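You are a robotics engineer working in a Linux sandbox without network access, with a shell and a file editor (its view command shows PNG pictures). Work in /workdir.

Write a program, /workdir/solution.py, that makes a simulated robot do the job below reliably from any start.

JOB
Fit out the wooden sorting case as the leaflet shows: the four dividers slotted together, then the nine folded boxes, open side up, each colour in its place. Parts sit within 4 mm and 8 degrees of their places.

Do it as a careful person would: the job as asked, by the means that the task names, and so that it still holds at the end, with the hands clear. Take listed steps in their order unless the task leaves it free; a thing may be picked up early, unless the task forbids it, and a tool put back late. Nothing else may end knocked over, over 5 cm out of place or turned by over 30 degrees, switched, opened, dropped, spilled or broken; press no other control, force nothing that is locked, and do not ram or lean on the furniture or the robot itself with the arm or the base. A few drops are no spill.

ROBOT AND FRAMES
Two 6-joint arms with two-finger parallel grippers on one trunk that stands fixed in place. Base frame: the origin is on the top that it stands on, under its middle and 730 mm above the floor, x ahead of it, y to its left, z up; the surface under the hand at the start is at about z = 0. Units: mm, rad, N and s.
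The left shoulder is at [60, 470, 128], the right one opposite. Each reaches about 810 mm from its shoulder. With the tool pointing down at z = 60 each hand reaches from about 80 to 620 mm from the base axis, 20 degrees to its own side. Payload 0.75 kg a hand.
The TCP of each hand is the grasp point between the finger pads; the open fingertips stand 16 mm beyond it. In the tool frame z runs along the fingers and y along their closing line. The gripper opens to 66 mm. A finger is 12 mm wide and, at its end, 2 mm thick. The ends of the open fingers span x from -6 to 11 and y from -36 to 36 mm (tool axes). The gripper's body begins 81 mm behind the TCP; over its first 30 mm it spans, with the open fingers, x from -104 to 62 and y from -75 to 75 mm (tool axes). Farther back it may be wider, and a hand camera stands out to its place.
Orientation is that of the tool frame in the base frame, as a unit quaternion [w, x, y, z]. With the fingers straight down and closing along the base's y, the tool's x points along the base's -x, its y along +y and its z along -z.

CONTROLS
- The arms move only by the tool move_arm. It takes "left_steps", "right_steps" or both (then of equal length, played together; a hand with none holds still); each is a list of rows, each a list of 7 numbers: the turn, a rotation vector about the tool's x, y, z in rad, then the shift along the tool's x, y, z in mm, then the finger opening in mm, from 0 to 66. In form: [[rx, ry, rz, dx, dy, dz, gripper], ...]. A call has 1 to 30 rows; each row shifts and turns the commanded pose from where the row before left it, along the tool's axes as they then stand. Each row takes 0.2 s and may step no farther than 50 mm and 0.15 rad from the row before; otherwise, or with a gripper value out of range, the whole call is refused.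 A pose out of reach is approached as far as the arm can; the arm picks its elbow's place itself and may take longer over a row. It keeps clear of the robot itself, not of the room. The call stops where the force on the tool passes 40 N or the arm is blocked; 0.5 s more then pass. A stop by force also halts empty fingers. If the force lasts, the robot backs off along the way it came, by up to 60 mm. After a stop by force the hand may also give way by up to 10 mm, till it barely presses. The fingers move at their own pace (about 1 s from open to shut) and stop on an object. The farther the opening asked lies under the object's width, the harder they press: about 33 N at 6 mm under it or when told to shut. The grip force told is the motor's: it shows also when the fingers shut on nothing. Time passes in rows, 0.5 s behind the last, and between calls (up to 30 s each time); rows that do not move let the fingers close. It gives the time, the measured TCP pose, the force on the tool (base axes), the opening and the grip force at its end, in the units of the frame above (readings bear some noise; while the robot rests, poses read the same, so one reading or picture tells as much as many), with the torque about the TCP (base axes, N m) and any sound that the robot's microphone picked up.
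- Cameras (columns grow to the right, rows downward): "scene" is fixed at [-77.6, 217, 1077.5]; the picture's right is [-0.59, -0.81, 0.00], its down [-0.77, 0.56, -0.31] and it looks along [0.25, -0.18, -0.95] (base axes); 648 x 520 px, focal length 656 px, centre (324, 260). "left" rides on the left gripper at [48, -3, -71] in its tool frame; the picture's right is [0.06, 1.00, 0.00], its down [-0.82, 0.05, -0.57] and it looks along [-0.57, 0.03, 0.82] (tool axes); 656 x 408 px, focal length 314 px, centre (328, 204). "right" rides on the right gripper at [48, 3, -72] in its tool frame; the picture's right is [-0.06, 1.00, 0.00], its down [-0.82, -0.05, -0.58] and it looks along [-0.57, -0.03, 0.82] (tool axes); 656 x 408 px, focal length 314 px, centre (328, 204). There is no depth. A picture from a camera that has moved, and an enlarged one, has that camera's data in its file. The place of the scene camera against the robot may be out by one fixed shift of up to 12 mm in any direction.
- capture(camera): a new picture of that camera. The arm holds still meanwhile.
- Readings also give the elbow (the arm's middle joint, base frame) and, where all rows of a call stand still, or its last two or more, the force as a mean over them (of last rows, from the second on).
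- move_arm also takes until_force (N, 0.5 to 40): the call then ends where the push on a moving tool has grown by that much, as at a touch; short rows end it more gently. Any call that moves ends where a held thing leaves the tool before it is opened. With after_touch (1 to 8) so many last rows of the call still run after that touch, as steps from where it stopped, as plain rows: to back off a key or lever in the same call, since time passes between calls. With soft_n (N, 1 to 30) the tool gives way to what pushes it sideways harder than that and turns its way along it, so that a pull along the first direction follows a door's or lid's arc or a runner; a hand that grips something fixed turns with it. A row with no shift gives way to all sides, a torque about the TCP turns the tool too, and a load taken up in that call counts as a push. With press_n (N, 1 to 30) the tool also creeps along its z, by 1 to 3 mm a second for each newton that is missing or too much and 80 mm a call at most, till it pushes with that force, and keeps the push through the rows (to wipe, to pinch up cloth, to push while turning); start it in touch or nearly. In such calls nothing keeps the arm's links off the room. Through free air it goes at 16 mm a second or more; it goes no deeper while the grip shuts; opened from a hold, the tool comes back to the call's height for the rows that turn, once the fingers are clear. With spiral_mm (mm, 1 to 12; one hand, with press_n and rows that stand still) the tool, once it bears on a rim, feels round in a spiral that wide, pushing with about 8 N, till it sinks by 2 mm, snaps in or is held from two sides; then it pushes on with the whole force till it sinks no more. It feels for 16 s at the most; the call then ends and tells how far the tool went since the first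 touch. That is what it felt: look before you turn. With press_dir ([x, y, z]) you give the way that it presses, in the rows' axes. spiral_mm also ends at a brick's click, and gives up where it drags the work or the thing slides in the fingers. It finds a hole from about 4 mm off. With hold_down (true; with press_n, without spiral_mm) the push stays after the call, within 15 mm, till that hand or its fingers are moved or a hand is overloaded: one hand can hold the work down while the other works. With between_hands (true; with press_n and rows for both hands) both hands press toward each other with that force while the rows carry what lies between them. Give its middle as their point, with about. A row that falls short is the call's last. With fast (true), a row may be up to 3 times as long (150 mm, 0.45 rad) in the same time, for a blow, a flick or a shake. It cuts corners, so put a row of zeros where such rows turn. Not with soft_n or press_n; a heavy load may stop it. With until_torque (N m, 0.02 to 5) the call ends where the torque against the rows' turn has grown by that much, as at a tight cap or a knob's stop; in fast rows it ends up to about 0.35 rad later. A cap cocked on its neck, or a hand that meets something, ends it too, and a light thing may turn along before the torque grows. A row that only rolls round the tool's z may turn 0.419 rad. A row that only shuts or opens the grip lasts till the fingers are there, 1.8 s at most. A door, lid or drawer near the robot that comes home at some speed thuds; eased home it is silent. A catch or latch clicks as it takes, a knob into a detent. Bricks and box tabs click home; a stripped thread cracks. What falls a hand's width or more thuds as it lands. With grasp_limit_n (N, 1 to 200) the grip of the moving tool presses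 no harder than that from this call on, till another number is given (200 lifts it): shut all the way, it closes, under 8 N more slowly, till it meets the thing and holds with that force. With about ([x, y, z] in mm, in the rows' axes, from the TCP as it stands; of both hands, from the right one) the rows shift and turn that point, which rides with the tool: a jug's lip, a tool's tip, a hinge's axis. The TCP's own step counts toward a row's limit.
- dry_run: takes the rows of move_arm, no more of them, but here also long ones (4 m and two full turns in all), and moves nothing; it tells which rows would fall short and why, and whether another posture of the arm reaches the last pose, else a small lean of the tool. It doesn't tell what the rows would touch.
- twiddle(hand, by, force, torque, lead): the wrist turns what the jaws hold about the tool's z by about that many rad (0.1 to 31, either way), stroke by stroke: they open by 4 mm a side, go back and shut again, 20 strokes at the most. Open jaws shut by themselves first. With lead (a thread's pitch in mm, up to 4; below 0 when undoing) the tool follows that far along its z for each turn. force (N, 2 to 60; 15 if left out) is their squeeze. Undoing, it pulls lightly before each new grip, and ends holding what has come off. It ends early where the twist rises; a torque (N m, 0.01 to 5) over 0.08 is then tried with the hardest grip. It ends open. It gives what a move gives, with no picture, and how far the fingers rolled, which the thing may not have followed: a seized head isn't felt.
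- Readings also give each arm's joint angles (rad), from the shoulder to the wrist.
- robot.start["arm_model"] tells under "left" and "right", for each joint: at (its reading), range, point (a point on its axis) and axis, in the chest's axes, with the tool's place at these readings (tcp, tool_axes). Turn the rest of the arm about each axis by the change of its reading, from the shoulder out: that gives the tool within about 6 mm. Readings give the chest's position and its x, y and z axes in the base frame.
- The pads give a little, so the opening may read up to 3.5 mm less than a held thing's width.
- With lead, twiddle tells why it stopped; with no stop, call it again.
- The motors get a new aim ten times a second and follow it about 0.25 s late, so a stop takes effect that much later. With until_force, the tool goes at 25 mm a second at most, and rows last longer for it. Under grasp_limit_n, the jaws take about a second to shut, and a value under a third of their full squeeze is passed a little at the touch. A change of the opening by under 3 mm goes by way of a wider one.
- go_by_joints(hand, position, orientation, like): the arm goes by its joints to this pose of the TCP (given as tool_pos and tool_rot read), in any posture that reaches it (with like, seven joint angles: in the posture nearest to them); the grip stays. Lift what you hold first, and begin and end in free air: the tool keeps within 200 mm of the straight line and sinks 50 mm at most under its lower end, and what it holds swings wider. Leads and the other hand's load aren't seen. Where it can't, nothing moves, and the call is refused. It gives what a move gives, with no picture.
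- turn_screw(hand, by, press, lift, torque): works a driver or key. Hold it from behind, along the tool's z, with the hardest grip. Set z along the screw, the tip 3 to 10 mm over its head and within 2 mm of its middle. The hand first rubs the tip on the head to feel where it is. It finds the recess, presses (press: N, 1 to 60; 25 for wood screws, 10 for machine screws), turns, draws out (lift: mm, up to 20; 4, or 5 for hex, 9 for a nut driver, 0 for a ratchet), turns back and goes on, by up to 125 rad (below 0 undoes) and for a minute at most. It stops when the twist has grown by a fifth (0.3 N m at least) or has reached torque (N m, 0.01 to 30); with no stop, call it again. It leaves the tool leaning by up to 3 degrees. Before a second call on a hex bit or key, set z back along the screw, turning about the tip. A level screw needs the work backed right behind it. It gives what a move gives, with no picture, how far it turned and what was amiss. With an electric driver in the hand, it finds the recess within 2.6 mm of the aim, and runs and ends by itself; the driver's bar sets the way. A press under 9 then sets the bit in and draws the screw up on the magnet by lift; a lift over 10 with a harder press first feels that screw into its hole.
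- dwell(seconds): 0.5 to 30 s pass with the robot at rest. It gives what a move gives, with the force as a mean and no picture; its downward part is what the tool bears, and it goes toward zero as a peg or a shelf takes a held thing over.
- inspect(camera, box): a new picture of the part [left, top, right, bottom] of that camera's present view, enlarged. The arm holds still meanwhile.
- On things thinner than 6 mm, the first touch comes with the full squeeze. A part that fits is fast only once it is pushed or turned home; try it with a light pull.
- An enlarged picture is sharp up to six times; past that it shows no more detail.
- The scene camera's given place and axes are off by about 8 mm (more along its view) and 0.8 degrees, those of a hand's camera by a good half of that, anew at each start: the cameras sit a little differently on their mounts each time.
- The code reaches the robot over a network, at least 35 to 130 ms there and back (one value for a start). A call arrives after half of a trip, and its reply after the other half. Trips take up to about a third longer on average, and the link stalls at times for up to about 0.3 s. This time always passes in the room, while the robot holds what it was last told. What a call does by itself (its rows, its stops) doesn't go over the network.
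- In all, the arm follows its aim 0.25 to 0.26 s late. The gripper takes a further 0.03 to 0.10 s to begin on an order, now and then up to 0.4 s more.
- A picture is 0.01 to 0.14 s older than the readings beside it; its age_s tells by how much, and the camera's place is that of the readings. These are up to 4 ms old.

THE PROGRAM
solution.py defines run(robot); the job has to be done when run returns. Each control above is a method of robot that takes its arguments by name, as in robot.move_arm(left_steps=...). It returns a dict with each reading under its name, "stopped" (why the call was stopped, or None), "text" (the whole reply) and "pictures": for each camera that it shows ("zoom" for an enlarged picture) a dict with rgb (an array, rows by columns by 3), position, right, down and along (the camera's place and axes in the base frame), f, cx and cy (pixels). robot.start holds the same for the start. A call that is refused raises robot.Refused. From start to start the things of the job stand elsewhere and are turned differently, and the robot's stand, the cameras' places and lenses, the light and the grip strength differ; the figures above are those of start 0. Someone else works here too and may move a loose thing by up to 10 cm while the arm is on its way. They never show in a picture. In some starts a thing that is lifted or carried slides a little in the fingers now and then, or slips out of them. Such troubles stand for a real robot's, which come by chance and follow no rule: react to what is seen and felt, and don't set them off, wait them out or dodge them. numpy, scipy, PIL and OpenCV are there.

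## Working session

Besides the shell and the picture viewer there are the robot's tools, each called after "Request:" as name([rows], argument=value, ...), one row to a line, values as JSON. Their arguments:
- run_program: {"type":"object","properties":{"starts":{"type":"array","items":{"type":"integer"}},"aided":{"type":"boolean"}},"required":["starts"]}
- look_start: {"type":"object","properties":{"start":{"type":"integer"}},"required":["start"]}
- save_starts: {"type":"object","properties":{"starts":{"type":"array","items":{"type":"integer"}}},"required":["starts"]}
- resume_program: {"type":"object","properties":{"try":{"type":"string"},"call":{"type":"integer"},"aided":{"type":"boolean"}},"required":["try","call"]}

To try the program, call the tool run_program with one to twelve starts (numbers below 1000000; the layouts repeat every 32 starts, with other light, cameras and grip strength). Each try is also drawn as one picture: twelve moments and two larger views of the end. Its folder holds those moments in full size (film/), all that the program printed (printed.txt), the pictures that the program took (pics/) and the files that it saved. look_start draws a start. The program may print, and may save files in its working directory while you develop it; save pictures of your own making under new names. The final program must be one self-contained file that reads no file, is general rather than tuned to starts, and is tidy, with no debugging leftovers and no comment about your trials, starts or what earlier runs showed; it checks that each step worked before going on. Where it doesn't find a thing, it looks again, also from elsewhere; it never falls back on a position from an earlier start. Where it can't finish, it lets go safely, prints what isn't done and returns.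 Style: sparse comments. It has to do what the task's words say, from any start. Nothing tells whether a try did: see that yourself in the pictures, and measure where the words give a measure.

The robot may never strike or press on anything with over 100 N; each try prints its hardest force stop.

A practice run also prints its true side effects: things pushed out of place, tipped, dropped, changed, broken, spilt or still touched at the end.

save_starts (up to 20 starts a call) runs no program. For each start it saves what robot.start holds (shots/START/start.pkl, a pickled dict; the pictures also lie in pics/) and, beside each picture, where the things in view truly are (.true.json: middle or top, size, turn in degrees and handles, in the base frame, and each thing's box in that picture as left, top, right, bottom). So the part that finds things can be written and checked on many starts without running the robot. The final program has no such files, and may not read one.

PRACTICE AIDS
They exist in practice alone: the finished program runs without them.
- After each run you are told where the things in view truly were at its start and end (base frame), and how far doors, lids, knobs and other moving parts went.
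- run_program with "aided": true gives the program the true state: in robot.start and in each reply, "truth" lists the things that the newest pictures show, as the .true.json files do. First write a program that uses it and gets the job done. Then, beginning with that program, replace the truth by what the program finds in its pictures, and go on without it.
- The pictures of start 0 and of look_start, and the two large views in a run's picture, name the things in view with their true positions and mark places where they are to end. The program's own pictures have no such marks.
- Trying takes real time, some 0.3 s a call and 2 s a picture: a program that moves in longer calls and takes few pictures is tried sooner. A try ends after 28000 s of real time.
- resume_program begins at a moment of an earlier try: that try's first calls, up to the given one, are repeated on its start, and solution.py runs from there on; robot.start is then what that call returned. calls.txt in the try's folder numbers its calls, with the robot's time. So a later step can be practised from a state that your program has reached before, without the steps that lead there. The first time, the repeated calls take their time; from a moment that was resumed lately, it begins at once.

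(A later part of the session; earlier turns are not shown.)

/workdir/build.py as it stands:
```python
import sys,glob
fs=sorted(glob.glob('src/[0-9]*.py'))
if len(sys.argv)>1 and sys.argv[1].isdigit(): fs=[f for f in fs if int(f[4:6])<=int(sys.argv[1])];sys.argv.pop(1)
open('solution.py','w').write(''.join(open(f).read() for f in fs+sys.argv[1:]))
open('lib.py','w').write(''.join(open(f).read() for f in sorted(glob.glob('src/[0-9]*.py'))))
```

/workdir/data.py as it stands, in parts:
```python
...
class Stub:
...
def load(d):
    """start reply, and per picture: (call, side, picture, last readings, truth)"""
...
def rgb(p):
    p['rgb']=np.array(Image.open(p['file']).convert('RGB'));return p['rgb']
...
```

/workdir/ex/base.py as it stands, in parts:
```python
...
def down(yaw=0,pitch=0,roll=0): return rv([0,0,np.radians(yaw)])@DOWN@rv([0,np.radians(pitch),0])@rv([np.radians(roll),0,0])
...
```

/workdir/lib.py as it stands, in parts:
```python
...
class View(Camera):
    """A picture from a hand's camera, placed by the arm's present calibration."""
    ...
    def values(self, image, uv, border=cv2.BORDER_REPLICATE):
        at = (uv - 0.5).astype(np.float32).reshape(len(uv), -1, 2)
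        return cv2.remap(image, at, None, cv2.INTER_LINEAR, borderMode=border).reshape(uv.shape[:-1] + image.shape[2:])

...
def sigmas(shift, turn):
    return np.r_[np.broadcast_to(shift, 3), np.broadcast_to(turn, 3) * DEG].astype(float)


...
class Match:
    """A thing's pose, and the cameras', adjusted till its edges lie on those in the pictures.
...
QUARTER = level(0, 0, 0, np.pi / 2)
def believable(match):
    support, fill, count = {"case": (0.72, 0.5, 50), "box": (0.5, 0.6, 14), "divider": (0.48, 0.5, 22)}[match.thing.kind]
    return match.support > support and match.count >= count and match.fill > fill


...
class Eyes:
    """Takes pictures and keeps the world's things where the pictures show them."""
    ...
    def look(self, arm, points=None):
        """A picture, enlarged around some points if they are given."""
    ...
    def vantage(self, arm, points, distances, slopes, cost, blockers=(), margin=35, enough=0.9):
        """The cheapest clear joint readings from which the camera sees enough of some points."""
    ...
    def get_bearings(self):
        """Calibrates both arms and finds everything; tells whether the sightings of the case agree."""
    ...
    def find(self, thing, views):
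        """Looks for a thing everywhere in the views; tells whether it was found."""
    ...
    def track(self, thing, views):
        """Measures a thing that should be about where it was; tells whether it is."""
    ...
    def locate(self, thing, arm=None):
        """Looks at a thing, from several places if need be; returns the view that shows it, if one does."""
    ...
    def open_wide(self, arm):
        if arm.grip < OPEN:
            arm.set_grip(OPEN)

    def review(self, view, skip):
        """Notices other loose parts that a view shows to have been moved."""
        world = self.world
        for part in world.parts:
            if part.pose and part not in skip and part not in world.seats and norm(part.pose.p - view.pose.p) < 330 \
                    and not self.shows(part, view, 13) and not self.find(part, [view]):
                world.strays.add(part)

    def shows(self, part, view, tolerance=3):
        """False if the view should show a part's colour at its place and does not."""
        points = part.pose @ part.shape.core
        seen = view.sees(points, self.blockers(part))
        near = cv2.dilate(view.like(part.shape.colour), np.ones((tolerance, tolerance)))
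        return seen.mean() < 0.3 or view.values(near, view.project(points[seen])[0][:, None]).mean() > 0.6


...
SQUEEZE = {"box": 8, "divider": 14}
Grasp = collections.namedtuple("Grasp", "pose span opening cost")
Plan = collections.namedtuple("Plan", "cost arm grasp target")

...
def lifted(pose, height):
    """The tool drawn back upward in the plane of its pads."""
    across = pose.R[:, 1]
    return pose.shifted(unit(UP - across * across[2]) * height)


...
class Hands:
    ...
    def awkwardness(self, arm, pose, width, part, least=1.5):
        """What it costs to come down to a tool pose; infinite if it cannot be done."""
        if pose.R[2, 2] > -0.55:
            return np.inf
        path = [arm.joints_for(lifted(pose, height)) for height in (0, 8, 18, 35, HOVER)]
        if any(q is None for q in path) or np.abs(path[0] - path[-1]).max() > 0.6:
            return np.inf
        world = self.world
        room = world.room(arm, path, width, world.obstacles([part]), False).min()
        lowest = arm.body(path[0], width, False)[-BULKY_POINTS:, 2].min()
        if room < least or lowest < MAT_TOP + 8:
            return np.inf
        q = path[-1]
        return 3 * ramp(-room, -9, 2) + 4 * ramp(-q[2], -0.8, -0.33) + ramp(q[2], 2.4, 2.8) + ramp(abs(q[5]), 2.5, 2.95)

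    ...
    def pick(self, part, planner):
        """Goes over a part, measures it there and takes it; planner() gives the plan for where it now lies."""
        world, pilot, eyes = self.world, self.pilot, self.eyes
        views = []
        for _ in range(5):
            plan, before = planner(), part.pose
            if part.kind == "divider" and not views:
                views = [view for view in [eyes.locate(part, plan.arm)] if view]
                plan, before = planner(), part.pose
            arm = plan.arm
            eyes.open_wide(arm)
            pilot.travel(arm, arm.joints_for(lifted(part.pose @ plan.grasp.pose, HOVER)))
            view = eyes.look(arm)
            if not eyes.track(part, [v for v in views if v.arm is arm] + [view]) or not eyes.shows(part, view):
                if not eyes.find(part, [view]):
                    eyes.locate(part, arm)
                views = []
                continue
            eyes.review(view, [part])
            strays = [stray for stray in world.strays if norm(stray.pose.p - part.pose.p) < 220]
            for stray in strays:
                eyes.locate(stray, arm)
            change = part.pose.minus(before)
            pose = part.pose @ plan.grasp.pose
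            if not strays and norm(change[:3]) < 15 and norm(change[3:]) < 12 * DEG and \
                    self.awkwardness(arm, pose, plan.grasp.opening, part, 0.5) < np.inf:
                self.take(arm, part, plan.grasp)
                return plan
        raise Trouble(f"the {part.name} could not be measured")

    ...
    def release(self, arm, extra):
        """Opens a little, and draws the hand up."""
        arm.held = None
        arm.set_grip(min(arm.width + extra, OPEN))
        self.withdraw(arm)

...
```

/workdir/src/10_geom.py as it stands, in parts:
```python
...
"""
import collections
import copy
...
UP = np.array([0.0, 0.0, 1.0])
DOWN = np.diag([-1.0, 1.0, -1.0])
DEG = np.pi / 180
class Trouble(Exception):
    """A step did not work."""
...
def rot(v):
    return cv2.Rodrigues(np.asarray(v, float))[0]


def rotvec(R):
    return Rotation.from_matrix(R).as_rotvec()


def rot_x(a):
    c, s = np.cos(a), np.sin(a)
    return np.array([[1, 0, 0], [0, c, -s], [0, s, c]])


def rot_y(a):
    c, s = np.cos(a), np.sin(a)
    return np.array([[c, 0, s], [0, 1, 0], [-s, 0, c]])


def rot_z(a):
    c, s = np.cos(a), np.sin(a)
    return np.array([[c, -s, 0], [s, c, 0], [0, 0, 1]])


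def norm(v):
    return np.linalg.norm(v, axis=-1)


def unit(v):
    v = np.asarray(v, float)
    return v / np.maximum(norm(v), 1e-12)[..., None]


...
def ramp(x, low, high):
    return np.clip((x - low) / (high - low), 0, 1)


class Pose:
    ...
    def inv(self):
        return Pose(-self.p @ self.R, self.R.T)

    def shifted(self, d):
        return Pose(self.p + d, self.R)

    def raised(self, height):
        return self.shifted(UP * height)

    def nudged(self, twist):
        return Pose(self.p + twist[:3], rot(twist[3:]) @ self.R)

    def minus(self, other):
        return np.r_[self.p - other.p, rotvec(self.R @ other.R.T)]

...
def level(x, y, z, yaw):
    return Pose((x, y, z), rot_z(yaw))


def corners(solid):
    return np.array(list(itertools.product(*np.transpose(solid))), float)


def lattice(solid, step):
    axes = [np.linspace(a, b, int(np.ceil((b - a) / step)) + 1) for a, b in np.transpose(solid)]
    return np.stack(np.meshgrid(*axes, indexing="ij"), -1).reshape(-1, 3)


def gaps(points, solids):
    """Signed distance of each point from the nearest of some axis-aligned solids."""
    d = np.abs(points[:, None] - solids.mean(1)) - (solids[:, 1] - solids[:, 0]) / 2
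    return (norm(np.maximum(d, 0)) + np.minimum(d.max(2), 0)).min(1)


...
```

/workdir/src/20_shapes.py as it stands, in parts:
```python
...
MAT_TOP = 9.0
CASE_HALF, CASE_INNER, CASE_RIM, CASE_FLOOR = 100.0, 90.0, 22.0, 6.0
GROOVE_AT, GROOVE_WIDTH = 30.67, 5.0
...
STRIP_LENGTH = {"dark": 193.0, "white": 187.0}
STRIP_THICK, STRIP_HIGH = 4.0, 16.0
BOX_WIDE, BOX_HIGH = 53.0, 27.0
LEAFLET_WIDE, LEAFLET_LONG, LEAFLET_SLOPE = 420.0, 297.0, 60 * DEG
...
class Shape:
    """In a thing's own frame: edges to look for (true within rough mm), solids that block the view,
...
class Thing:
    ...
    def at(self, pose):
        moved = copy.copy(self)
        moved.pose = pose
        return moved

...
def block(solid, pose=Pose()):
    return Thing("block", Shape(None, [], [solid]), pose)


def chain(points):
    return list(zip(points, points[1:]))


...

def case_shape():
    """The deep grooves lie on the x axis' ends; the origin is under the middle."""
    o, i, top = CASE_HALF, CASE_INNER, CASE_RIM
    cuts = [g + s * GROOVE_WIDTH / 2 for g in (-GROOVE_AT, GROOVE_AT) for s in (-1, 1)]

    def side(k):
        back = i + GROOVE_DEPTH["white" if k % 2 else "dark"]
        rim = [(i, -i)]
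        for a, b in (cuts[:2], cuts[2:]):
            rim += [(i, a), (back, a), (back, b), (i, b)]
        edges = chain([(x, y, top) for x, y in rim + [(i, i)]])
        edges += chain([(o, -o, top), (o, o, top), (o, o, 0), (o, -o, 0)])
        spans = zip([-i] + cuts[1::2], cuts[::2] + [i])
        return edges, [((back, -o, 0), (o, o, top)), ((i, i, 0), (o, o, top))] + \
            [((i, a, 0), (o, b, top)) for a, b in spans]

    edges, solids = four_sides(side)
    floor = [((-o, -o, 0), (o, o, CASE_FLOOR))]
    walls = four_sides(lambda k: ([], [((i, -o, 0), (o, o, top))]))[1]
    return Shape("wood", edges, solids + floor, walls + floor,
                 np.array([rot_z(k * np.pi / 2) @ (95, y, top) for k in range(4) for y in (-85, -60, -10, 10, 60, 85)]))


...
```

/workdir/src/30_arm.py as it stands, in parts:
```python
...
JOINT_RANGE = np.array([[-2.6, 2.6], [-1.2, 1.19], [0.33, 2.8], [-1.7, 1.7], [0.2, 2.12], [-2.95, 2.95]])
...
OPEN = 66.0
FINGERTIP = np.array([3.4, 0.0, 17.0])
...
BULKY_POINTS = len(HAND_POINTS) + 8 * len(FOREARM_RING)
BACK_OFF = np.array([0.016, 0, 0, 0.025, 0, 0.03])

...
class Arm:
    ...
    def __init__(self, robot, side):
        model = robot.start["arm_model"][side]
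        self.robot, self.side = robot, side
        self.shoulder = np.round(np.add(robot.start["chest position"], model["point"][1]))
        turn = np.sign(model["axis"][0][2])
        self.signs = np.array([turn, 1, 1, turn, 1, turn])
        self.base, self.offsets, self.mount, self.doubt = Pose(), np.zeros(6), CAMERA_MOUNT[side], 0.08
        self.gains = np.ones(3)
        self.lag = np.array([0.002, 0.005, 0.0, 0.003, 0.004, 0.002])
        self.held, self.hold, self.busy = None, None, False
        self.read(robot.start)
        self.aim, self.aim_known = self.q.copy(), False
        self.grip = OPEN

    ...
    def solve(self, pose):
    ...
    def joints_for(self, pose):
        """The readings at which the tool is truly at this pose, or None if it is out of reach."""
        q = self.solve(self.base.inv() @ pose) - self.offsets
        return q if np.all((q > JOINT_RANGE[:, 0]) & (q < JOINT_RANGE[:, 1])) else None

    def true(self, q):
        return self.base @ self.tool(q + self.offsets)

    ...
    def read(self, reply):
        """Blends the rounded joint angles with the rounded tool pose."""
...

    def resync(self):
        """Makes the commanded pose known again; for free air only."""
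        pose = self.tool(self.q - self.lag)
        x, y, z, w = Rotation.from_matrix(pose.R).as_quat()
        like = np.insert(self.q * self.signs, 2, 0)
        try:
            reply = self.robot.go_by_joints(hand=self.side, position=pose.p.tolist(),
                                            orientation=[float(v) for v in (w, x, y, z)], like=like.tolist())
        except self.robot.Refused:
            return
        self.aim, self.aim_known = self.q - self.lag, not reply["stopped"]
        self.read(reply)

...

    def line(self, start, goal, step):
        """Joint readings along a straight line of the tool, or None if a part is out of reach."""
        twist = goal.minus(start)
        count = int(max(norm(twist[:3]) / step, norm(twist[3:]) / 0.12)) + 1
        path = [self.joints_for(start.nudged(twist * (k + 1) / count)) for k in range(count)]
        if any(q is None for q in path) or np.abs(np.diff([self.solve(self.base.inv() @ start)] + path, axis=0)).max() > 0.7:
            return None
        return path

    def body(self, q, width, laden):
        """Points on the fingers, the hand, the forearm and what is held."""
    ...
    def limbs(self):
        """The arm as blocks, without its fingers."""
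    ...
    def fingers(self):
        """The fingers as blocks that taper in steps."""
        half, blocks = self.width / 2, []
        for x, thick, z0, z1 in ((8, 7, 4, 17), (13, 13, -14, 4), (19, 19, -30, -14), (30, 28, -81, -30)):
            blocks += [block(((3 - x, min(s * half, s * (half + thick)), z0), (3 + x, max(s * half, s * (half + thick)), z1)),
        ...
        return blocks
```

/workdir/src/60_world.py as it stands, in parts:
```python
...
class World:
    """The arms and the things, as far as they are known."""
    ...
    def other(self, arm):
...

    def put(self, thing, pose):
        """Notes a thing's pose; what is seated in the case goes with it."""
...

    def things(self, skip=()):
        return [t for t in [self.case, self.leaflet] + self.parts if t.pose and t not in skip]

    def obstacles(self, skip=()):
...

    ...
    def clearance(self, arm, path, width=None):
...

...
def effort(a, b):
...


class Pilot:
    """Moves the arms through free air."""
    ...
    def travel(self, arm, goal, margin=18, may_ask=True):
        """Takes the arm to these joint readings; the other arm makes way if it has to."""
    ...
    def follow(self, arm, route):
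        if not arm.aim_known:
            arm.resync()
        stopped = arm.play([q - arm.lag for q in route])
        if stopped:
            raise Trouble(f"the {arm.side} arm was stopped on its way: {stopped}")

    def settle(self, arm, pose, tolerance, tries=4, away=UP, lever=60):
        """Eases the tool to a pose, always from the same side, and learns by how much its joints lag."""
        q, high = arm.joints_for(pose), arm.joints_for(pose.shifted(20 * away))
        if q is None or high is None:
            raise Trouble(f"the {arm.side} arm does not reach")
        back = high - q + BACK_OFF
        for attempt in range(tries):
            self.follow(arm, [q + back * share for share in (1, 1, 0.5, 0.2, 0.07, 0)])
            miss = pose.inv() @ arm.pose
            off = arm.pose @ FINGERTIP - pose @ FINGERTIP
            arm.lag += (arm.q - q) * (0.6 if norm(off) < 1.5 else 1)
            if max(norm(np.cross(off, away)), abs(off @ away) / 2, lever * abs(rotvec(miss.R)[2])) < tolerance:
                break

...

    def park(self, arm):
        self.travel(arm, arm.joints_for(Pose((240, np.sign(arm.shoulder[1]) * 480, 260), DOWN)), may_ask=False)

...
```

Request:
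run_program(starts=[0,5])

```text
start 0: the program ran to its end; ended at 242 s after 140 calls; force stops 0; side effects: none; picture: runs/014_start0/film.png
truly, at the start (base frame, mm): wooden sorting case middle [279.0, 82.0, 20.0], turned -90.0 degrees; dark divider middle [87.0, 161.0, 8.0], turned -96.0 degrees; dark divider middle [411.0, 220.0, 17.0], turned 92.0 degrees; white divider middle [239.0, 315.0, 17.0], turned -90.0 degrees; white divider middle [299.0, 343.0, 17.0], turned 63.0 degrees; red card cell middle [107.0, -33.0, 23.0], turned -49.0 degrees; orange card cell middle [205.0, -119.0, 23.0], turned -95.0 degrees; yellow card cell middle [245.0, -374.0, 14.0], turned -10.0 degrees; green card cell middle [220.0, -243.0, 23.0], turned -109.0 degrees; teal card cell middle [98.0, -226.0, 21.0], turned 136.0 degrees; blue card cell middle [49.0, -317.0, 14.0], turned -82.0 degrees; purple card cell middle [319.0, -154.0, 23.0], turned -80.0 degrees; pink card cell middle [113.0, -113.0, 23.0], turned -93.0 degrees; white card cell middle [367.0, -363.0, 14.0], turned 142.0 degrees; sorting case leaflet middle [538.0, 70.0, 142.0], turned -90.0 degrees; sorting case board middle [372.0, 70.0, 8.0], turned -90.0 degrees
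truly, at the end (base frame, mm): wooden sorting case middle [279.0, 82.0, 20.0], turned -90.0 degrees; dark divider middle [87.0, 161.0, 8.0], turned -96.0 degrees; dark divider middle [411.0, 220.0, 17.0], turned 92.0 degrees; white divider middle [239.0, 315.0, 17.0], turned -90.0 degrees; white divider middle [299.0, 343.0, 17.0], turned 63.0 degrees; red card cell middle [107.0, -33.0, 23.0], turned -49.0 degrees; orange card cell middle [205.0, -119.0, 23.0], turned -95.0 degrees; yellow card cell middle [245.0, -374.0, 14.0], turned -10.0 degrees; green card cell middle [287.0, -232.0, 23.0], turned -111.0 degrees; teal card cell middle [98.0, -226.0, 21.0], turned 136.0 degrees; blue card cell middle [49.0, -317.0, 14.0], turned -82.0 degrees; purple card cell middle [319.0, -154.0, 23.0], turned -80.0 degrees; pink card cell middle [113.0, -113.0, 23.0], turned -93.0 degrees; white card cell middle [367.0, -363.0, 14.0], turned 142.0 degrees; sorting case board middle [372.0, 70.0, 8.0], turned -90.0 degrees; sorting case leaflet middle [538.0, 70.0, 142.0], turned -90.0 degrees
left 230 eased [ 4.6 -0.8  0.4  2.   3.9  4.6] up [ 1.1 15.5 13.5  1.5 -2.4  1.4] down [-0.3  1.5 -1.9  0.9  5.8  1.6]
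left 330 eased [3.2 2.  0.6 2.4 3.4 4.9] up [ 2.1 23.  15.3  1.2 -4.   2.9] down [1.3 3.  0.4 0.9 5.1 3.4]
left 430 eased [ 3.1  2.9  4.8  1.4 -1.7  3.3] up [ 1.7 27.8 17.6  1.5 -4.3  1.9] down [ 0.8  4.4 -0.4  1.3  4.9  1.7]
left 540 eased [ 1.9  7.3  3.8  2.2 -0.3  4. ] up [ 1.8 14.6 11.8  1.1 -0.6  3.3] down [ 1.6  9.9 -2.5  1.   6.4  3.6]
right 230 eased [ 1.6 -0.2 -0.1  1.3  2.5  2.4] up [ 0.6 13.9 16.6  2.1 -5.3  0.8] down [ 0.   0.5 -1.6  1.4  4.7  0.2]
right 330 eased [0.8 1.7 0.2 3.2 1.3 1. ] up [ 0.6 22.2 16.2  3.2 -6.4  0.8] down [-0.5  1.9  0.5  3.   2.4  0.8]
right 430 eased [ 2.6  3.8 -0.3  3.2  3.8  0.2] up [ 1.1 30.3 15.5  3.4 -4.8 -0.8] down [ 0.1  4.4  0.2  2.9  4.6 -1.3]
right 540 eased [ 2.3  6.   3.3  3.2  3.4 -0.2] up [ 1.3 15.5 15.8  3.3 -4.  -1.1] down [ 0.8  9.6 -2.7  2.9  6.1 -1.4]
done 242.1

start 5: the program ran to its end; ended at 239 s after 140 calls; force stops 0; side effects: none; picture: runs/014_start5/film.png
truly, at the start (base frame, mm): wooden sorting case middle [270.0, -12.0, 20.0], turned -4.0 degrees; dark divider middle [192.0, 272.0, 17.0], turned -146.0 degrees; dark divider middle [352.0, 240.0, 17.0], turned 71.0 degrees; white divider middle [289.0, 215.0, 17.0], turned -90.0 degrees; white divider middle [461.0, 299.0, 17.0], turned -105.0 degrees; red card cell middle [310.0, -358.0, 23.0], turned -109.0 degrees; orange card cell middle [413.0, -272.0, 23.0], turned -59.0 degrees; yellow card cell middle [209.0, -284.0, 23.0], turned -6.0 degrees; green card cell middle [504.0, -449.0, 14.0], turned 16.0 degrees; teal card cell middle [130.0, -232.0, 19.0], turned 161.0 degrees; blue card cell middle [437.0, 31.0, 23.0], turned -139.0 degrees; purple card cell middle [397.0, -188.0, 23.0], turned -166.0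 degrees; pink card cell middle [323.0, -452.0, 14.0], turned -10.0 degrees; white card cell middle [496.0, -298.0, 23.0], turned 114.0 degrees; sorting case board middle [422.0, -30.0, 8.0], turned -90.0 degrees
truly, at the end (base frame, mm): wooden sorting case middle [270.0, -12.0, 20.0], turned -4.0 degrees; dark divider middle [192.0, 272.0, 17.0], turned -146.0 degrees; dark divider middle [352.0, 240.0, 17.0], turned 71.0 degrees; white divider middle [289.0, 215.0, 17.0], turned -90.0 degrees; white divider middle [461.0, 299.0, 17.0], turned -105.0 degrees; red card cell middle [310.0, -358.0, 23.0], turned -109.0 degrees; orange card cell middle [413.0, -272.0, 23.0], turned -59.0 degrees; yellow card cell middle [209.0, -284.0, 23.0], turned -6.0 degrees; green card cell middle [504.0, -449.0, 14.0], turned 16.0 degrees; teal card cell middle [130.0, -232.0, 19.0], turned 161.0 degrees; blue card cell middle [437.0, 31.0, 23.0], turned -139.0 degrees; purple card cell middle [397.0, -188.0, 23.0], turned -166.0 degrees; pink card cell middle [323.0, -452.0, 14.0], turned -10.0 degrees; white card cell middle [496.0, -298.0, 23.0], turned 114.0 degrees; sorting case board middle [422.0, -30.0, 8.0], turned -90.0 degrees; sorting case leaflet middle [588.0, -30.0, 142.0], turned -90.0 degrees
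left 230 eased [ 0.4 -0.6  2.6  6.4 -1.   0.8] up [-1.  10.3 19.6  2.5 -6.   2.4] down [-0.9 -2.   1.6  2.2  2.1  3. ]
left 330 eased [2.5 1.6 0.9 3.7 2.5 3.1] up [ 1.  22.9 14.9  1.9 -3.9  2.3] down [ 0.4  2.6 -0.9  1.4  5.3  3.1]
left 430 eased [ 0.5  6.   0.2  2.   4.5 -0.8] up [ 0.1 32.  14.4  2.1 -5.  -0.9] down [-0.7  5.8 -3.7  1.6  7.7 -1.3]
left 540 eased [ 3.3  4.3  7.2  1.2 -3.4  6.1] up [ 1.9 11.3 18.7  0.5 -6.2  2.1] down [1.4 6.1 4.2 0.5 2.1 2.7]
right 230 eased [ 3.4 -1.2  0.6  3.   3.4  2.6] up [ 0.6 14.3 17.4  2.3 -7.3 -0.4] down [-1.4  0.9 -3.   2.5  5.1 -1.4]
right 330 eased [ 1.3  0.3  3.6  2.2 -0.5  2.3] up [ 0.6 20.4 18.9  2.1 -8.1  1.8] down [0.7 1.1 0.3 2.  2.4 2.1]
right 430 eased [2.8 0.4 5.4 0.7 0.7 2.4] up [ 0.6 28.5 19.4  0.5 -8.4 -1.6] down [ 0.2  4.8 -0.1  0.7  2.9 -1.8]
right 540 eased [ 0.8  8.6 -0.7  3.3  2.4  3.7] up [ 0.6 18.8 22.5  0.9 -7.9  3. ] down [ 0.5 10.4  1.4  0.7  2.9  2.9]
done 239.4
```

```bash
cd /workdir && cp -r src src_old1 && python - <<'E'
import re
p='src/30_arm.py'; s=open(p).read()
s=s.replace('BACK_OFF = np.array([0.016, 0, 0, 0.025, 0, 0.03])','BACK_OFF = np.array([0.015, -0.035, -0.03, 0.015, 0.045, 0.015])')
s=s.replace('''        self.lag = np.array([0.002, 0.005, 0.0, 0.003, 0.004, 0.002])
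''','')
a=s.index('    def resync(self):'); b=s.index('    def line(self')
s=s[:a]+'''    def aim_for(self, q, way=0.0):
        """The aim that holds the joints at q against their sag, and against friction in the way they move."""
        reach = norm((self.tool(q).p - self.shoulder)[:2])
        sag = np.array([0, 5.3e-5 * (reach - 100), 0.008, 0.001, -0.001, 0])
        friction = np.array([0.002, 2.3e-5 * (reach + 85), 0.008, 0.002, 0.005, 0.002])
        return q - sag + friction * np.clip(way / 0.002, -1, 1)

    def resync(self):
        """Makes the commanded pose known again; for free air only."""
        aim = self.aim_for(self.q)
        pose = self.tool(aim)
        x, y, z, w = Rotation.from_matrix(pose.R).as_quat()
        try:
            reply = self.robot.go_by_joints(hand=self.side, position=pose.p.tolist(),
                                            orientation=[float(v) for v in (w, x, y, z)],
                                            like=np.insert(self.q * self.signs, 2, 0).tolist())
        except self.robot.Refused:
            return
        self.aim, self.aim_known = aim, not reply["stopped"]
        self.read(reply)

    def rows(self, a, b):
        """Rows that lead from one joint aim to another."""
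        for count in itertools.count(int(np.abs(b - a).max() / 0.2) + 1):
            poses = [self.tool(a + (b - a) * k / count) for k in range(count + 1)]
            steps = [p.inv() @ q for p, q in chain(poses)]
            rows = np.array([[*rotvec(step.R), *step.p, self.grip] for step in steps])
            if norm(rows[:, :3]).max() < 0.145 and norm(rows[:, 3:6]).max() < 48:
                return rows.tolist()

    def send(self, aims, **options):
        """Runs through joint aims, a row or more each; tells why it stopped early, if it did."""
        rows = [row for a, b in chain([self.aim] + aims) for row in self.rows(a, b)]
        self.aim, stopped = aims[-1], None
        while rows and not stopped:
            try:
                reply = self.robot.move_arm(**{self.side + "_steps": rows[:30]}, **options)
                self.read(reply)
                rows, stopped = rows[30:], reply["stopped"]
            except self.robot.Refused as refusal:
                stopped = str(refusal)
        miss = self.tool(self.q).minus(self.tool(self.aim))
        if not stopped and (norm(miss[:3]) > 40 or norm(miss[3:]) > 0.15):
            stopped = "it fell short"
        if stopped:
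            self.aim, self.aim_known = self.aim_for(self.q), False
        return stopped

    def play(self, path):
        return self.send([self.aim_for(b, b - a) for a, b in chain([self.q] + path)])

    def set_grip(self, width, **options):
        self.grip = width
        return self.send([self.aim], **options)

'''+s[b:]
s=s.replace('''        if any(q is None for q in path) or np.abs(np.diff([self.solve(self.base.inv() @ start)] + path, axis=0)).max() > 0.7:
            return None
        return path''','''        if any(q is None for q in path):
            return None
        return path if np.abs(np.diff([self.solve(self.base.inv() @ start)] + path, axis=0)).max() < 0.7 else None''')
open(p,'w').write(s)

p='src/60_world.py'; s=open(p).read()
s=s.replace('stopped = arm.play([q - arm.lag for q in route])','stopped = arm.play(route)')
a=s.index('    def settle(self'); b=s.index('    def park(self')
s=s[:a]+'''    def settle(self, arm, pose, tolerance, tries=4, lever=60):
        """Eases the tool down to a pose, again and again till it lands close enough; the misses correct the aim."""
        q = arm.joints_for(pose)
        if q is None:
            raise Trouble(f"the {arm.side} arm does not reach")
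        for _ in range(tries):
            self.follow(arm, [q + BACK_OFF * share for share in (1, 1, 0.5, 0.2, 0.07, 0)])
            miss = arm.tool(arm.q).minus(arm.tool(q))
            arm.aim = arm.solve(arm.tool(arm.aim).nudged(miss * (0.9 if norm(miss[:3]) > 2.5 else 0.45)))
            off = arm.pose @ FINGERTIP - pose @ FINGERTIP
            if max(norm(off[:2]), abs(off[2]) / 2.5, lever * abs(miss[5])) < tolerance:
                break

    def slide(self, arm, pose, step=8):
        """Goes straight to a pose, slowly at both ends; tells why it stopped early, if it did."""
        path = arm.line(arm.pose, pose, step)
        if not path:
            raise Trouble(f"the {arm.side} arm does not reach")
        path.insert(0, arm.q + (path[0] - arm.q) * 0.25)
        path[-1:] = [path[-2] + (path[-1] - path[-2]) * share for share in (0.65, 1)]
        return arm.play(path)

'''+s[b:]
s=s.replace('''    def things(self, skip=()):''','''    def seat(self, part, place):
        """Notes a part's place in the case, or with None that it has none; seated dividers help to find the case."""
        self.seats.pop(part, None)
        if place:
            self.seats[part] = place
            self.put(part, self.case.pose @ place)
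        self.case.shape = case_shape([seat @ edge for strip, seat in self.seats.items() if strip in self.strips
                                      for edge in strip.shape.edges if edge[:, 2].min() > STRIP_HIGH / 2 - 0.1])

    def things(self, skip=()):''')
open(p,'w').write(s)

p='src/20_shapes.py'; s=open(p).read()
s=s.replace('def case_shape():','def case_shape(more_edges=()):')
s=s.replace('''    return Shape("wood", edges, solids + floor, walls + floor,
                 np.array([rot_z(k * np.pi / 2) @ (95, y, top) for k in range(4) for y in (-85, -60, -10, 10, 60, 85)]))''','''    core = [rot_z(k * np.pi / 2) @ (95, y, top) for k in range(4) for y in (-85, -60, -10, 10, 60, 85)]
    return Shape("wood", [*edges, *more_edges], solids + floor, walls + floor, np.array(core))''')
open(p,'w').write(s)
E
cat > src/80_hands.py <<'E'


# ---------------------------------------------------------------- picking up and putting down

HOVER = 65.0
SQUEEZE = {"box": 8, "divider": 14}
Grasp = collections.namedtuple("Grasp", "pose span opening cost")
Plan = collections.namedtuple("Plan", "cost arm grasp target")


def cheapest(plans):
    return min(filter(None, plans), key=lambda plan: plan.cost, default=None)


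def tool_at(tip, R):
    return Pose(tip, R) @ Pose(-FINGERTIP)


def lifted(pose, height):
    """The tool drawn back upward in the plane of its pads."""
    across = pose.R[:, 1]
    return pose.shifted(unit(UP - across * across[2]) * height)


def box_grasps(leans):
    return [Grasp(tool_at((0, 0, 4 if abs(lean) < 30 else 0), rot_z(k * np.pi / 2) @ DOWN @ rot_y(lean * DEG)),
                  BOX_WIDE, opening, abs(lean) / 20 + (OPEN - opening) / 6)
            for k in range(4) for lean in leans for opening in (OPEN, 59)]


def edge_grasps(roll=0.0, leans=(0, -18, 18)):
    """Across a divider's thickness, from its upper edge or, rolled by pi, from its lower one."""
    return [Grasp(tool_at((along, 0, 0), rot_x(roll) @ rot_z(k * np.pi) @ DOWN @ rot_y(lean * DEG)), STRIP_THICK, 16,
                  abs(lean) / 15 + abs(abs(along) - (52 if roll else 0)) / 18)
            for k in range(2) for lean in leans for along in (0, -13, 13, -52, 52)]


def face_grasps():
    """Across the width of a divider that lies flat, off its middle so that the other hand can take it there."""
    return [Grasp(tool_at((along, -2.5 * side, 0),
                          rot_x(-side * np.pi / 2) @ rot_z(k * np.pi) @ DOWN @ rot_y(lean * DEG)),
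                  STRIP_HIGH, 30, abs(lean) / 8 + abs(abs(along) - 52) / 15)
            for side in (-1, 1) for k in range(2) for lean in (0, -15, 15) for along in (-72, -52, 52, 72)]


def is_upright(pose):
    return pose.R[2, 2] > 0.75


def grasps_for(part, pose):
    if part.kind == "box":
        return box_grasps((0, -12, 12, -24, 24) if is_upright(pose) else (-45, 45, -135, 135))
    return edge_grasps() if is_upright(pose) else face_grasps() + edge_grasps(np.pi)


class Hands:
    def __init__(self, world, pilot, eyes):
        self.world, self.pilot, self.eyes = world, pilot, eyes

    def awkwardness(self, arm, pose, width, part):
        """What it costs to come down to a tool pose; infinite if it cannot be done."""
        if pose.R[2, 2] > -0.55:
            return np.inf
        path = []
        for height in (HOVER, 0, 8, 18, 35):
            q = arm.joints_for(lifted(pose, height))
            if q is None or q[2] < 0.52 or (path and np.abs(q - path[0]).max() > 0.6):
                return np.inf
            path.append(q)
        world, q = self.world, np.array(path)
        room = world.room(arm, path, width, world.obstacles([part]), False).min()
        if room < -4 or arm.body(path[1], width, False)[-BULKY_POINTS:, 2].min() < MAT_TOP + 8:
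            return np.inf
        return 2 * ramp(-room, -9, 1) + 4 * ramp(-room, -1, 4) + 3 * ramp(-q[:, 2].min(), -0.95, -0.52) + \
            ramp(q[:, 2].max(), 2.4, 2.8) + ramp(np.abs(q[:, 5]).max(), 2.5, 2.95)

    def place_cost(self, arm, part, hold, span, target):
        return self.awkwardness(arm, target @ hold.inv(), span + 4, part)

    def plan(self, part, pose, targets):
        """The best way for an arm to take a part from this pose to one of the targets, if there is one."""
        best = Plan(np.inf, None, None, None)
        for grasp, arm in itertools.product(sorted(grasps_for(part, pose), key=lambda g: g.cost), self.world.arms):
            if grasp.cost < best.cost:
                taking = grasp.cost + self.awkwardness(arm, pose @ grasp.pose, grasp.opening, part)
                for target in targets:
                    cost = taking + (0.1 * norm(rotvec(target.R @ pose.R.T)) if target else 0)
                    if target and cost < best.cost:
                        cost += self.place_cost(arm, part, grasp.pose.inv(), grasp.span, target)
                    if cost < best.cost:
                        best = Plan(cost, arm, grasp, target)
        return best if best.arm else None

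    def pick(self, part, planner):
        """Goes over a part, measures it there and takes it; planner(part) gives the plan for where it now lies."""
        world, pilot, eyes = self.world, self.pilot, self.eyes
        views = []
        for _ in range(5):
            plan = planner(part)
            if part.kind == "divider" and not views:
                views = [view for view in [eyes.locate(part, plan.arm)] if view]
                plan = planner(part)
            arm, before = plan.arm, part.pose
            eyes.open_wide(arm)
            pilot.travel(arm, arm.joints_for(lifted(part.pose @ plan.grasp.pose, HOVER)))
            view = eyes.look(arm)
            if not eyes.track(part, [v for v in views if v.arm is arm] + [view]) or not eyes.shows(part, view):
                if not eyes.find(part, [view]):
                    eyes.locate(part, arm)
                views = []
                continue
            eyes.review(view, [part])
            strays = [stray for stray in world.strays if norm(stray.pose.p - part.pose.p) < 220]
            for stray in strays:
                eyes.locate(stray, arm)
            change, pose = part.pose.minus(before), part.pose @ plan.grasp.pose
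            if not strays and norm(change[:3]) < 15 and norm(change[3:]) < 12 * DEG and \
                    self.awkwardness(arm, pose, plan.grasp.opening, part) < np.inf:
                arm.grip = plan.grasp.opening
                pilot.settle(arm, lifted(pose, 24), 1.3)
                self.take(arm, part, plan.grasp)
                self.withdraw(arm)
                self.check_grip(arm)
                return
        raise Trouble(f"the {part.name} could not be measured")

    def take(self, arm, part, grasp):
        arm.busy = True
        stopped = self.pilot.slide(arm, part.pose @ grasp.pose)
        if stopped:
            raise Trouble(f"the way to the {part.name} is blocked: {stopped}")
        self.shut(arm, part, grasp.span)

    def shut(self, arm, part, span):
        """The fingers centre the part between them and turn it square to them."""
        hold = arm.pose.inv() @ part.pose
        arm.set_grip(0, grasp_limit_n=SQUEEZE[part.kind])
        across = np.argmax(np.abs(hold.R[1]))
        axis = hold.R[:, across] * np.sign(hold.R[1, across])
        arm.held, arm.span = part, span
        arm.hold = Pose(hold.p * (1, 0, 1), rot(np.cross(axis, (0, 1, 0))) @ hold.R)
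        self.world.seat(part, None)
        self.check_grip(arm)

    def grips(self, arm):
        return arm.span - min(4.5, 0.6 * arm.span) < arm.width < arm.span + 4

    def check_grip(self, arm):
        if not self.grips(arm):
            raise Trouble(f"the {arm.held.name} is not in the fingers")

    def check_hold(self, arm, view):
        """Measures how the part lies in a hand, by its own camera or the other's; tells whether it could."""
        part, world = arm.held, self.world
        spread = sigmas(4, (4, 4, 4)) if part.kind == "box" else sigmas(4, (0.3, 2.5, 2))
        blockers = [world.case] + list(world.seats)
        matches = [Match(part.at(part.pose.shifted(shift)), [view], spread, sigmas(0.01, 0.001), blockers, outline,
                         (3, 2, 1.5, 1.5))
                   for shift, outline in ((0, ()), (0, (5, 3)), (3 * UP, (4,)), (-3 * UP, (4,)), (0, (14, 8, 4)))]
        best = max(filter(believable, matches), key=lambda match: match.merit, default=None)
        if best:
            part.pose, arm.hold = best.pose, arm.pose.inv() @ best.pose
        return bool(best)

    def carry(self, arm, pose):
        """Brings the held part to a pose."""
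        q = arm.joints_for(pose @ arm.hold.inv())
        if q is None:
            raise Trouble(f"the {arm.side} arm does not reach")
        self.pilot.travel(arm, q)
        self.check_grip(arm)

    def set_down(self, arm, target):
        self.carry(arm, target.raised(55))
        self.pilot.settle(arm, target.raised(20) @ arm.hold.inv(), 2.0)
        self.pilot.slide(arm, target.raised(-0.5) @ arm.hold.inv())
        self.release(arm, 8)

    def release(self, arm, extra):
        """Opens a little, and draws the hand up."""
        arm.held = None
        arm.set_grip(min(arm.width + extra, OPEN))
        self.withdraw(arm)

    def withdraw(self, arm):
        pose = arm.pose
        for height in (HOVER, 40, 20):
            if arm.line(pose, lifted(pose, height), 10):
                self.pilot.slide(arm, lifted(pose, height), 10)
                break
        arm.busy = bool(arm.held)

    def meeting(self, giver, taker):
        """A pose of the held divider at which the taker can have it by its upper edge, and that grasp."""
        given = (giver.hold.inv() @ FINGERTIP)[0]
        grasps = [g for g in edge_grasps(leans=(0,)) if abs((g.pose @ FINGERTIP)[0] - given) > 45]
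        options = []
        for x, y, yaw, roll in itertools.product((240, 310), (-70, 0, 70), np.arange(12) * 30 * DEG,
                                                 np.array([-80, -60, -45, 45, 60, 80]) * DEG):
            pose = level(x, y, 170, yaw) @ Pose(R=rot_x(roll))
            giving = [giver.joints_for(pose @ giver.hold.inv() @ Pose(-UP * back)) for back in (0, HOVER)]
            if any(q is None for q in giving):
                continue
            for grasp in grasps:
                taking = [taker.joints_for(pose @ grasp.pose @ Pose(-UP * back)) for back in (0, HOVER)]
                if all(q is not None for q in taking):
                    joints = np.array(giving + taking)
                    slack = np.minimum(joints - JOINT_RANGE[:, 0], JOINT_RANGE[:, 1] - joints).min()
                    options.append((grasp.cost - 5 * min(slack, 0.45) + 0.3 * np.abs(joints[:, 3]).max(),
                                    pose, grasp, giving[0], taking[0]))
        for _, pose, grasp, giving, taking in sorted(options, key=lambda option: option[0]):
            if min(self.world.clearance(giver, [giving])[0], self.world.clearance(taker, [taking])[0]) > 30:
                return pose, grasp
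        raise Trouble("the hands find no place to meet")

    def hand_over(self, giver):
        """Turns a divider upright by passing it to the other hand."""
        pilot, eyes, taker, part = self.pilot, self.eyes, self.world.other(giver), giver.held
        pose, grasp = self.meeting(giver, taker)
        self.carry(giver, pose)
        eyes.open_wide(taker)
        pilot.travel(taker, taker.joints_for(pose @ grasp.pose @ Pose(-UP * HOVER)))
        if not self.check_hold(giver, eyes.look(taker)):
            raise Trouble(f"the {part.name} does not show in the {giver.side} hand")
        taker.grip = 26
        pilot.settle(taker, part.pose @ grasp.pose @ Pose(-UP * 35), 1.5)
        self.take(taker, part, grasp)
        giver.held = None
        giver.set_grip(giver.width + 16)
        pilot.slide(giver, giver.pose @ Pose(-UP * 55), 10)
        giver.busy = False
        pilot.park(giver)
E
cat > src/90_job.py <<'E'


# ---------------------------------------------------------------- the job

CAGE = 5.5


def strip_ends(part, target):
    """Where a divider's two ends are, against where they would be at a target."""
    ends = np.array([(-1, 0, 0), (1, 0, 0)]) * STRIP_LENGTH[part.shape.colour] / 2
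    return target.inv() @ part.pose @ ends - ends


class Job:
    def __init__(self, robot):
        self.world = World(robot)
        self.pilot = Pilot(self.world)
        self.eyes = Eyes(self.world, self.pilot)
        self.hands = Hands(self.world, self.pilot, self.eyes)

    def places(self, part):
        """The poses at which a part may end, in the case's frame: x to the right, y to the far side."""
        if part.kind == "box":
            row, column = divmod(self.world.boxes.index(part), 3)
            return [level(2 * GROOVE_AT * (column - 1), 2 * GROOVE_AT * (1 - row), CASE_FLOOR + BOX_HIGH / 2,
                          k * np.pi / 2) for k in range(4)]
        turn = Pose() if part.shape.colour == "dark" else QUARTER
        slots = [turn @ level(0, side * GROOVE_AT, CASE_FLOOR + STRIP_HIGH / 2, k * np.pi)
                 for side in (-1, 1) for k in range(2)]
        taken = [seat for other, seat in self.world.seats.items() if other is not part]
        return [slot for slot in slots if all(norm(slot.p - seat.p) > 10 for seat in taken)]

    def targets(self, part):
        return [self.world.case.pose @ place for place in self.places(part)]

    def is_home(self, part):
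        """Tells whether a part, as last measured, sits in its place, and notes it there if so."""
        world = self.world
        measured = world.case.pose.inv() @ part.pose
        for place in self.places(part):
            off = measured.minus(place)
            if norm(off[:2]) < 5 and abs(off[2]) < 5 and norm(off[3:]) < (8 if part.kind == "box" else 6) * DEG:
                if part.kind == "box":
                    world.seat(part, place.shifted(np.r_[np.clip(off[:2], -2, 2), 0]))
                    return True
                if np.abs(strip_ends(part, world.case.pose @ place)).max() < 3:
                    world.seat(part, place)
                    return True
        world.seat(part, None)
        return False

    # ------------------------------------------------------------ planning

    def spots(self, part):
        """Poses on free, level ground near both arms, the best first."""
        world, ranked = self.world, []
        half = part.shape.bounds[1]
        centres = lattice(((100, -240, 0), (500, 240, 0)), 20)
        for yaw in (0,) if part.kind == "box" else np.arange(4) * np.pi / 4:
            print_ = lattice(((-half[0] - 6, -half[1] - 6, 0), (half[0] + 6, half[1] + 6, 0)), 14) @ rot_z(yaw).T
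            points = centres[:, None] + print_
            ground = world.ground(points)
            points = (points + UP * (ground[..., None] + 3)).reshape(-1, 3)
            room = np.min([thing.gaps(points) for thing in world.obstacles([part])], 0).reshape(len(centres), -1).min(1)
            far = np.max([norm((centres - arm.shoulder)[:, :2]) for arm in world.arms], 0)
            free = (room > 4) & (np.ptp(ground, axis=1) == 0) & (np.abs(world.case.pose.inv() @ centres)[:, :2].max(1) > 100)
            ranked += [(far[k] / 40 - min(room[k], 35) / 12, level(*centres[k, :2], ground[k, 0] + half[2], yaw))
                       for k in np.nonzero(free)[0]]
        chosen = []
        for _, spot in sorted(ranked, key=lambda entry: entry[0]):
            if all(norm(spot.p - other.p) > 45 for other in chosen):
                chosen.append(spot)
                yield spot

    def stopovers(self, part):
        """Ways to stand a part on a spot from which it can go into the case, each with the cost of going on."""
        turns = 4 if part.kind == "box" else 2
        for spot in itertools.islice(self.spots(part), 12):
            onward = self.hands.plan(part, spot, self.targets(part))
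            if onward:
                yield [spot @ level(0, 0, 0, 2 * np.pi * k / turns) for k in range(turns)], onward.cost

    def on_its_side(self, part):
        return [spot.raised((BOX_WIDE - BOX_HIGH) / 2) @ Pose(R=rot_z(a) @ rot_x(np.pi / 2) @ rot_z(b))
                for spot in itertools.islice(self.spots(part), 8)
                for a, b in itertools.product(np.arange(4) * np.pi / 2, repeat=2)]

    def route(self, part):
        """How to take a part: straight to its place, or to a stopover if that is easier."""
        plan = functools.partial(self.hands.plan, part, part.pose)
        if part.kind == "divider" and not is_upright(part.pose):
            plans = [plan([None])]
        else:
            plans = [plan(self.targets(part))] if is_upright(part.pose) else [None]
            if not plans[0] or plans[0].cost > 5:
                for poses, onward in self.stopovers(part):
                    first = plan(poses)
                    plans += [first._replace(cost=first.cost + onward + 2)] if first else []
                    if len(plans) > 3:
                        break
            if not any(plans) and part.kind == "box":
                plans = [plan(self.on_its_side(part))]
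        if not any(plans):
            raise Trouble(f"no hand can get at the {part.name}")
        return cheapest(plans)

    def easiest(self, arm, targets):
        """The index of the target that the held part gets to most easily, with the cost."""
        costs = [self.hands.place_cost(arm, arm.held, arm.hold, arm.span, target) +
                 0.1 * norm(rotvec(target.R @ arm.held.pose.R.T)) for target in targets]
        return int(np.argmin(costs)), min(costs)

    # ------------------------------------------------------------ putting parts in

    def deliver(self, arm):
        """Takes the held part one stage nearer to its place."""
        part = arm.held
        if part.kind == "divider" and arm.hold.R[2, 2] > -0.7:
            return self.hands.hand_over(arm)
        best, cost = self.easiest(arm, self.targets(part))
        if cost == np.inf:
            return self.set_aside(arm)
        (self.drop_in if part.kind == "box" else self.slot_in)(arm, self.places(part)[best])

    def set_aside(self, arm):
        part = arm.held
        choices = itertools.chain((poses for poses, _ in self.stopovers(part)),
                                  (self.on_its_side(part) for _ in range(part.kind == "box")))
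        for poses in choices:
            best, cost = self.easiest(arm, poses)
            if cost < 4:
                return self.hands.set_down(arm, poses[best])
        raise Trouble(f"there is no room to put down the {part.name}")

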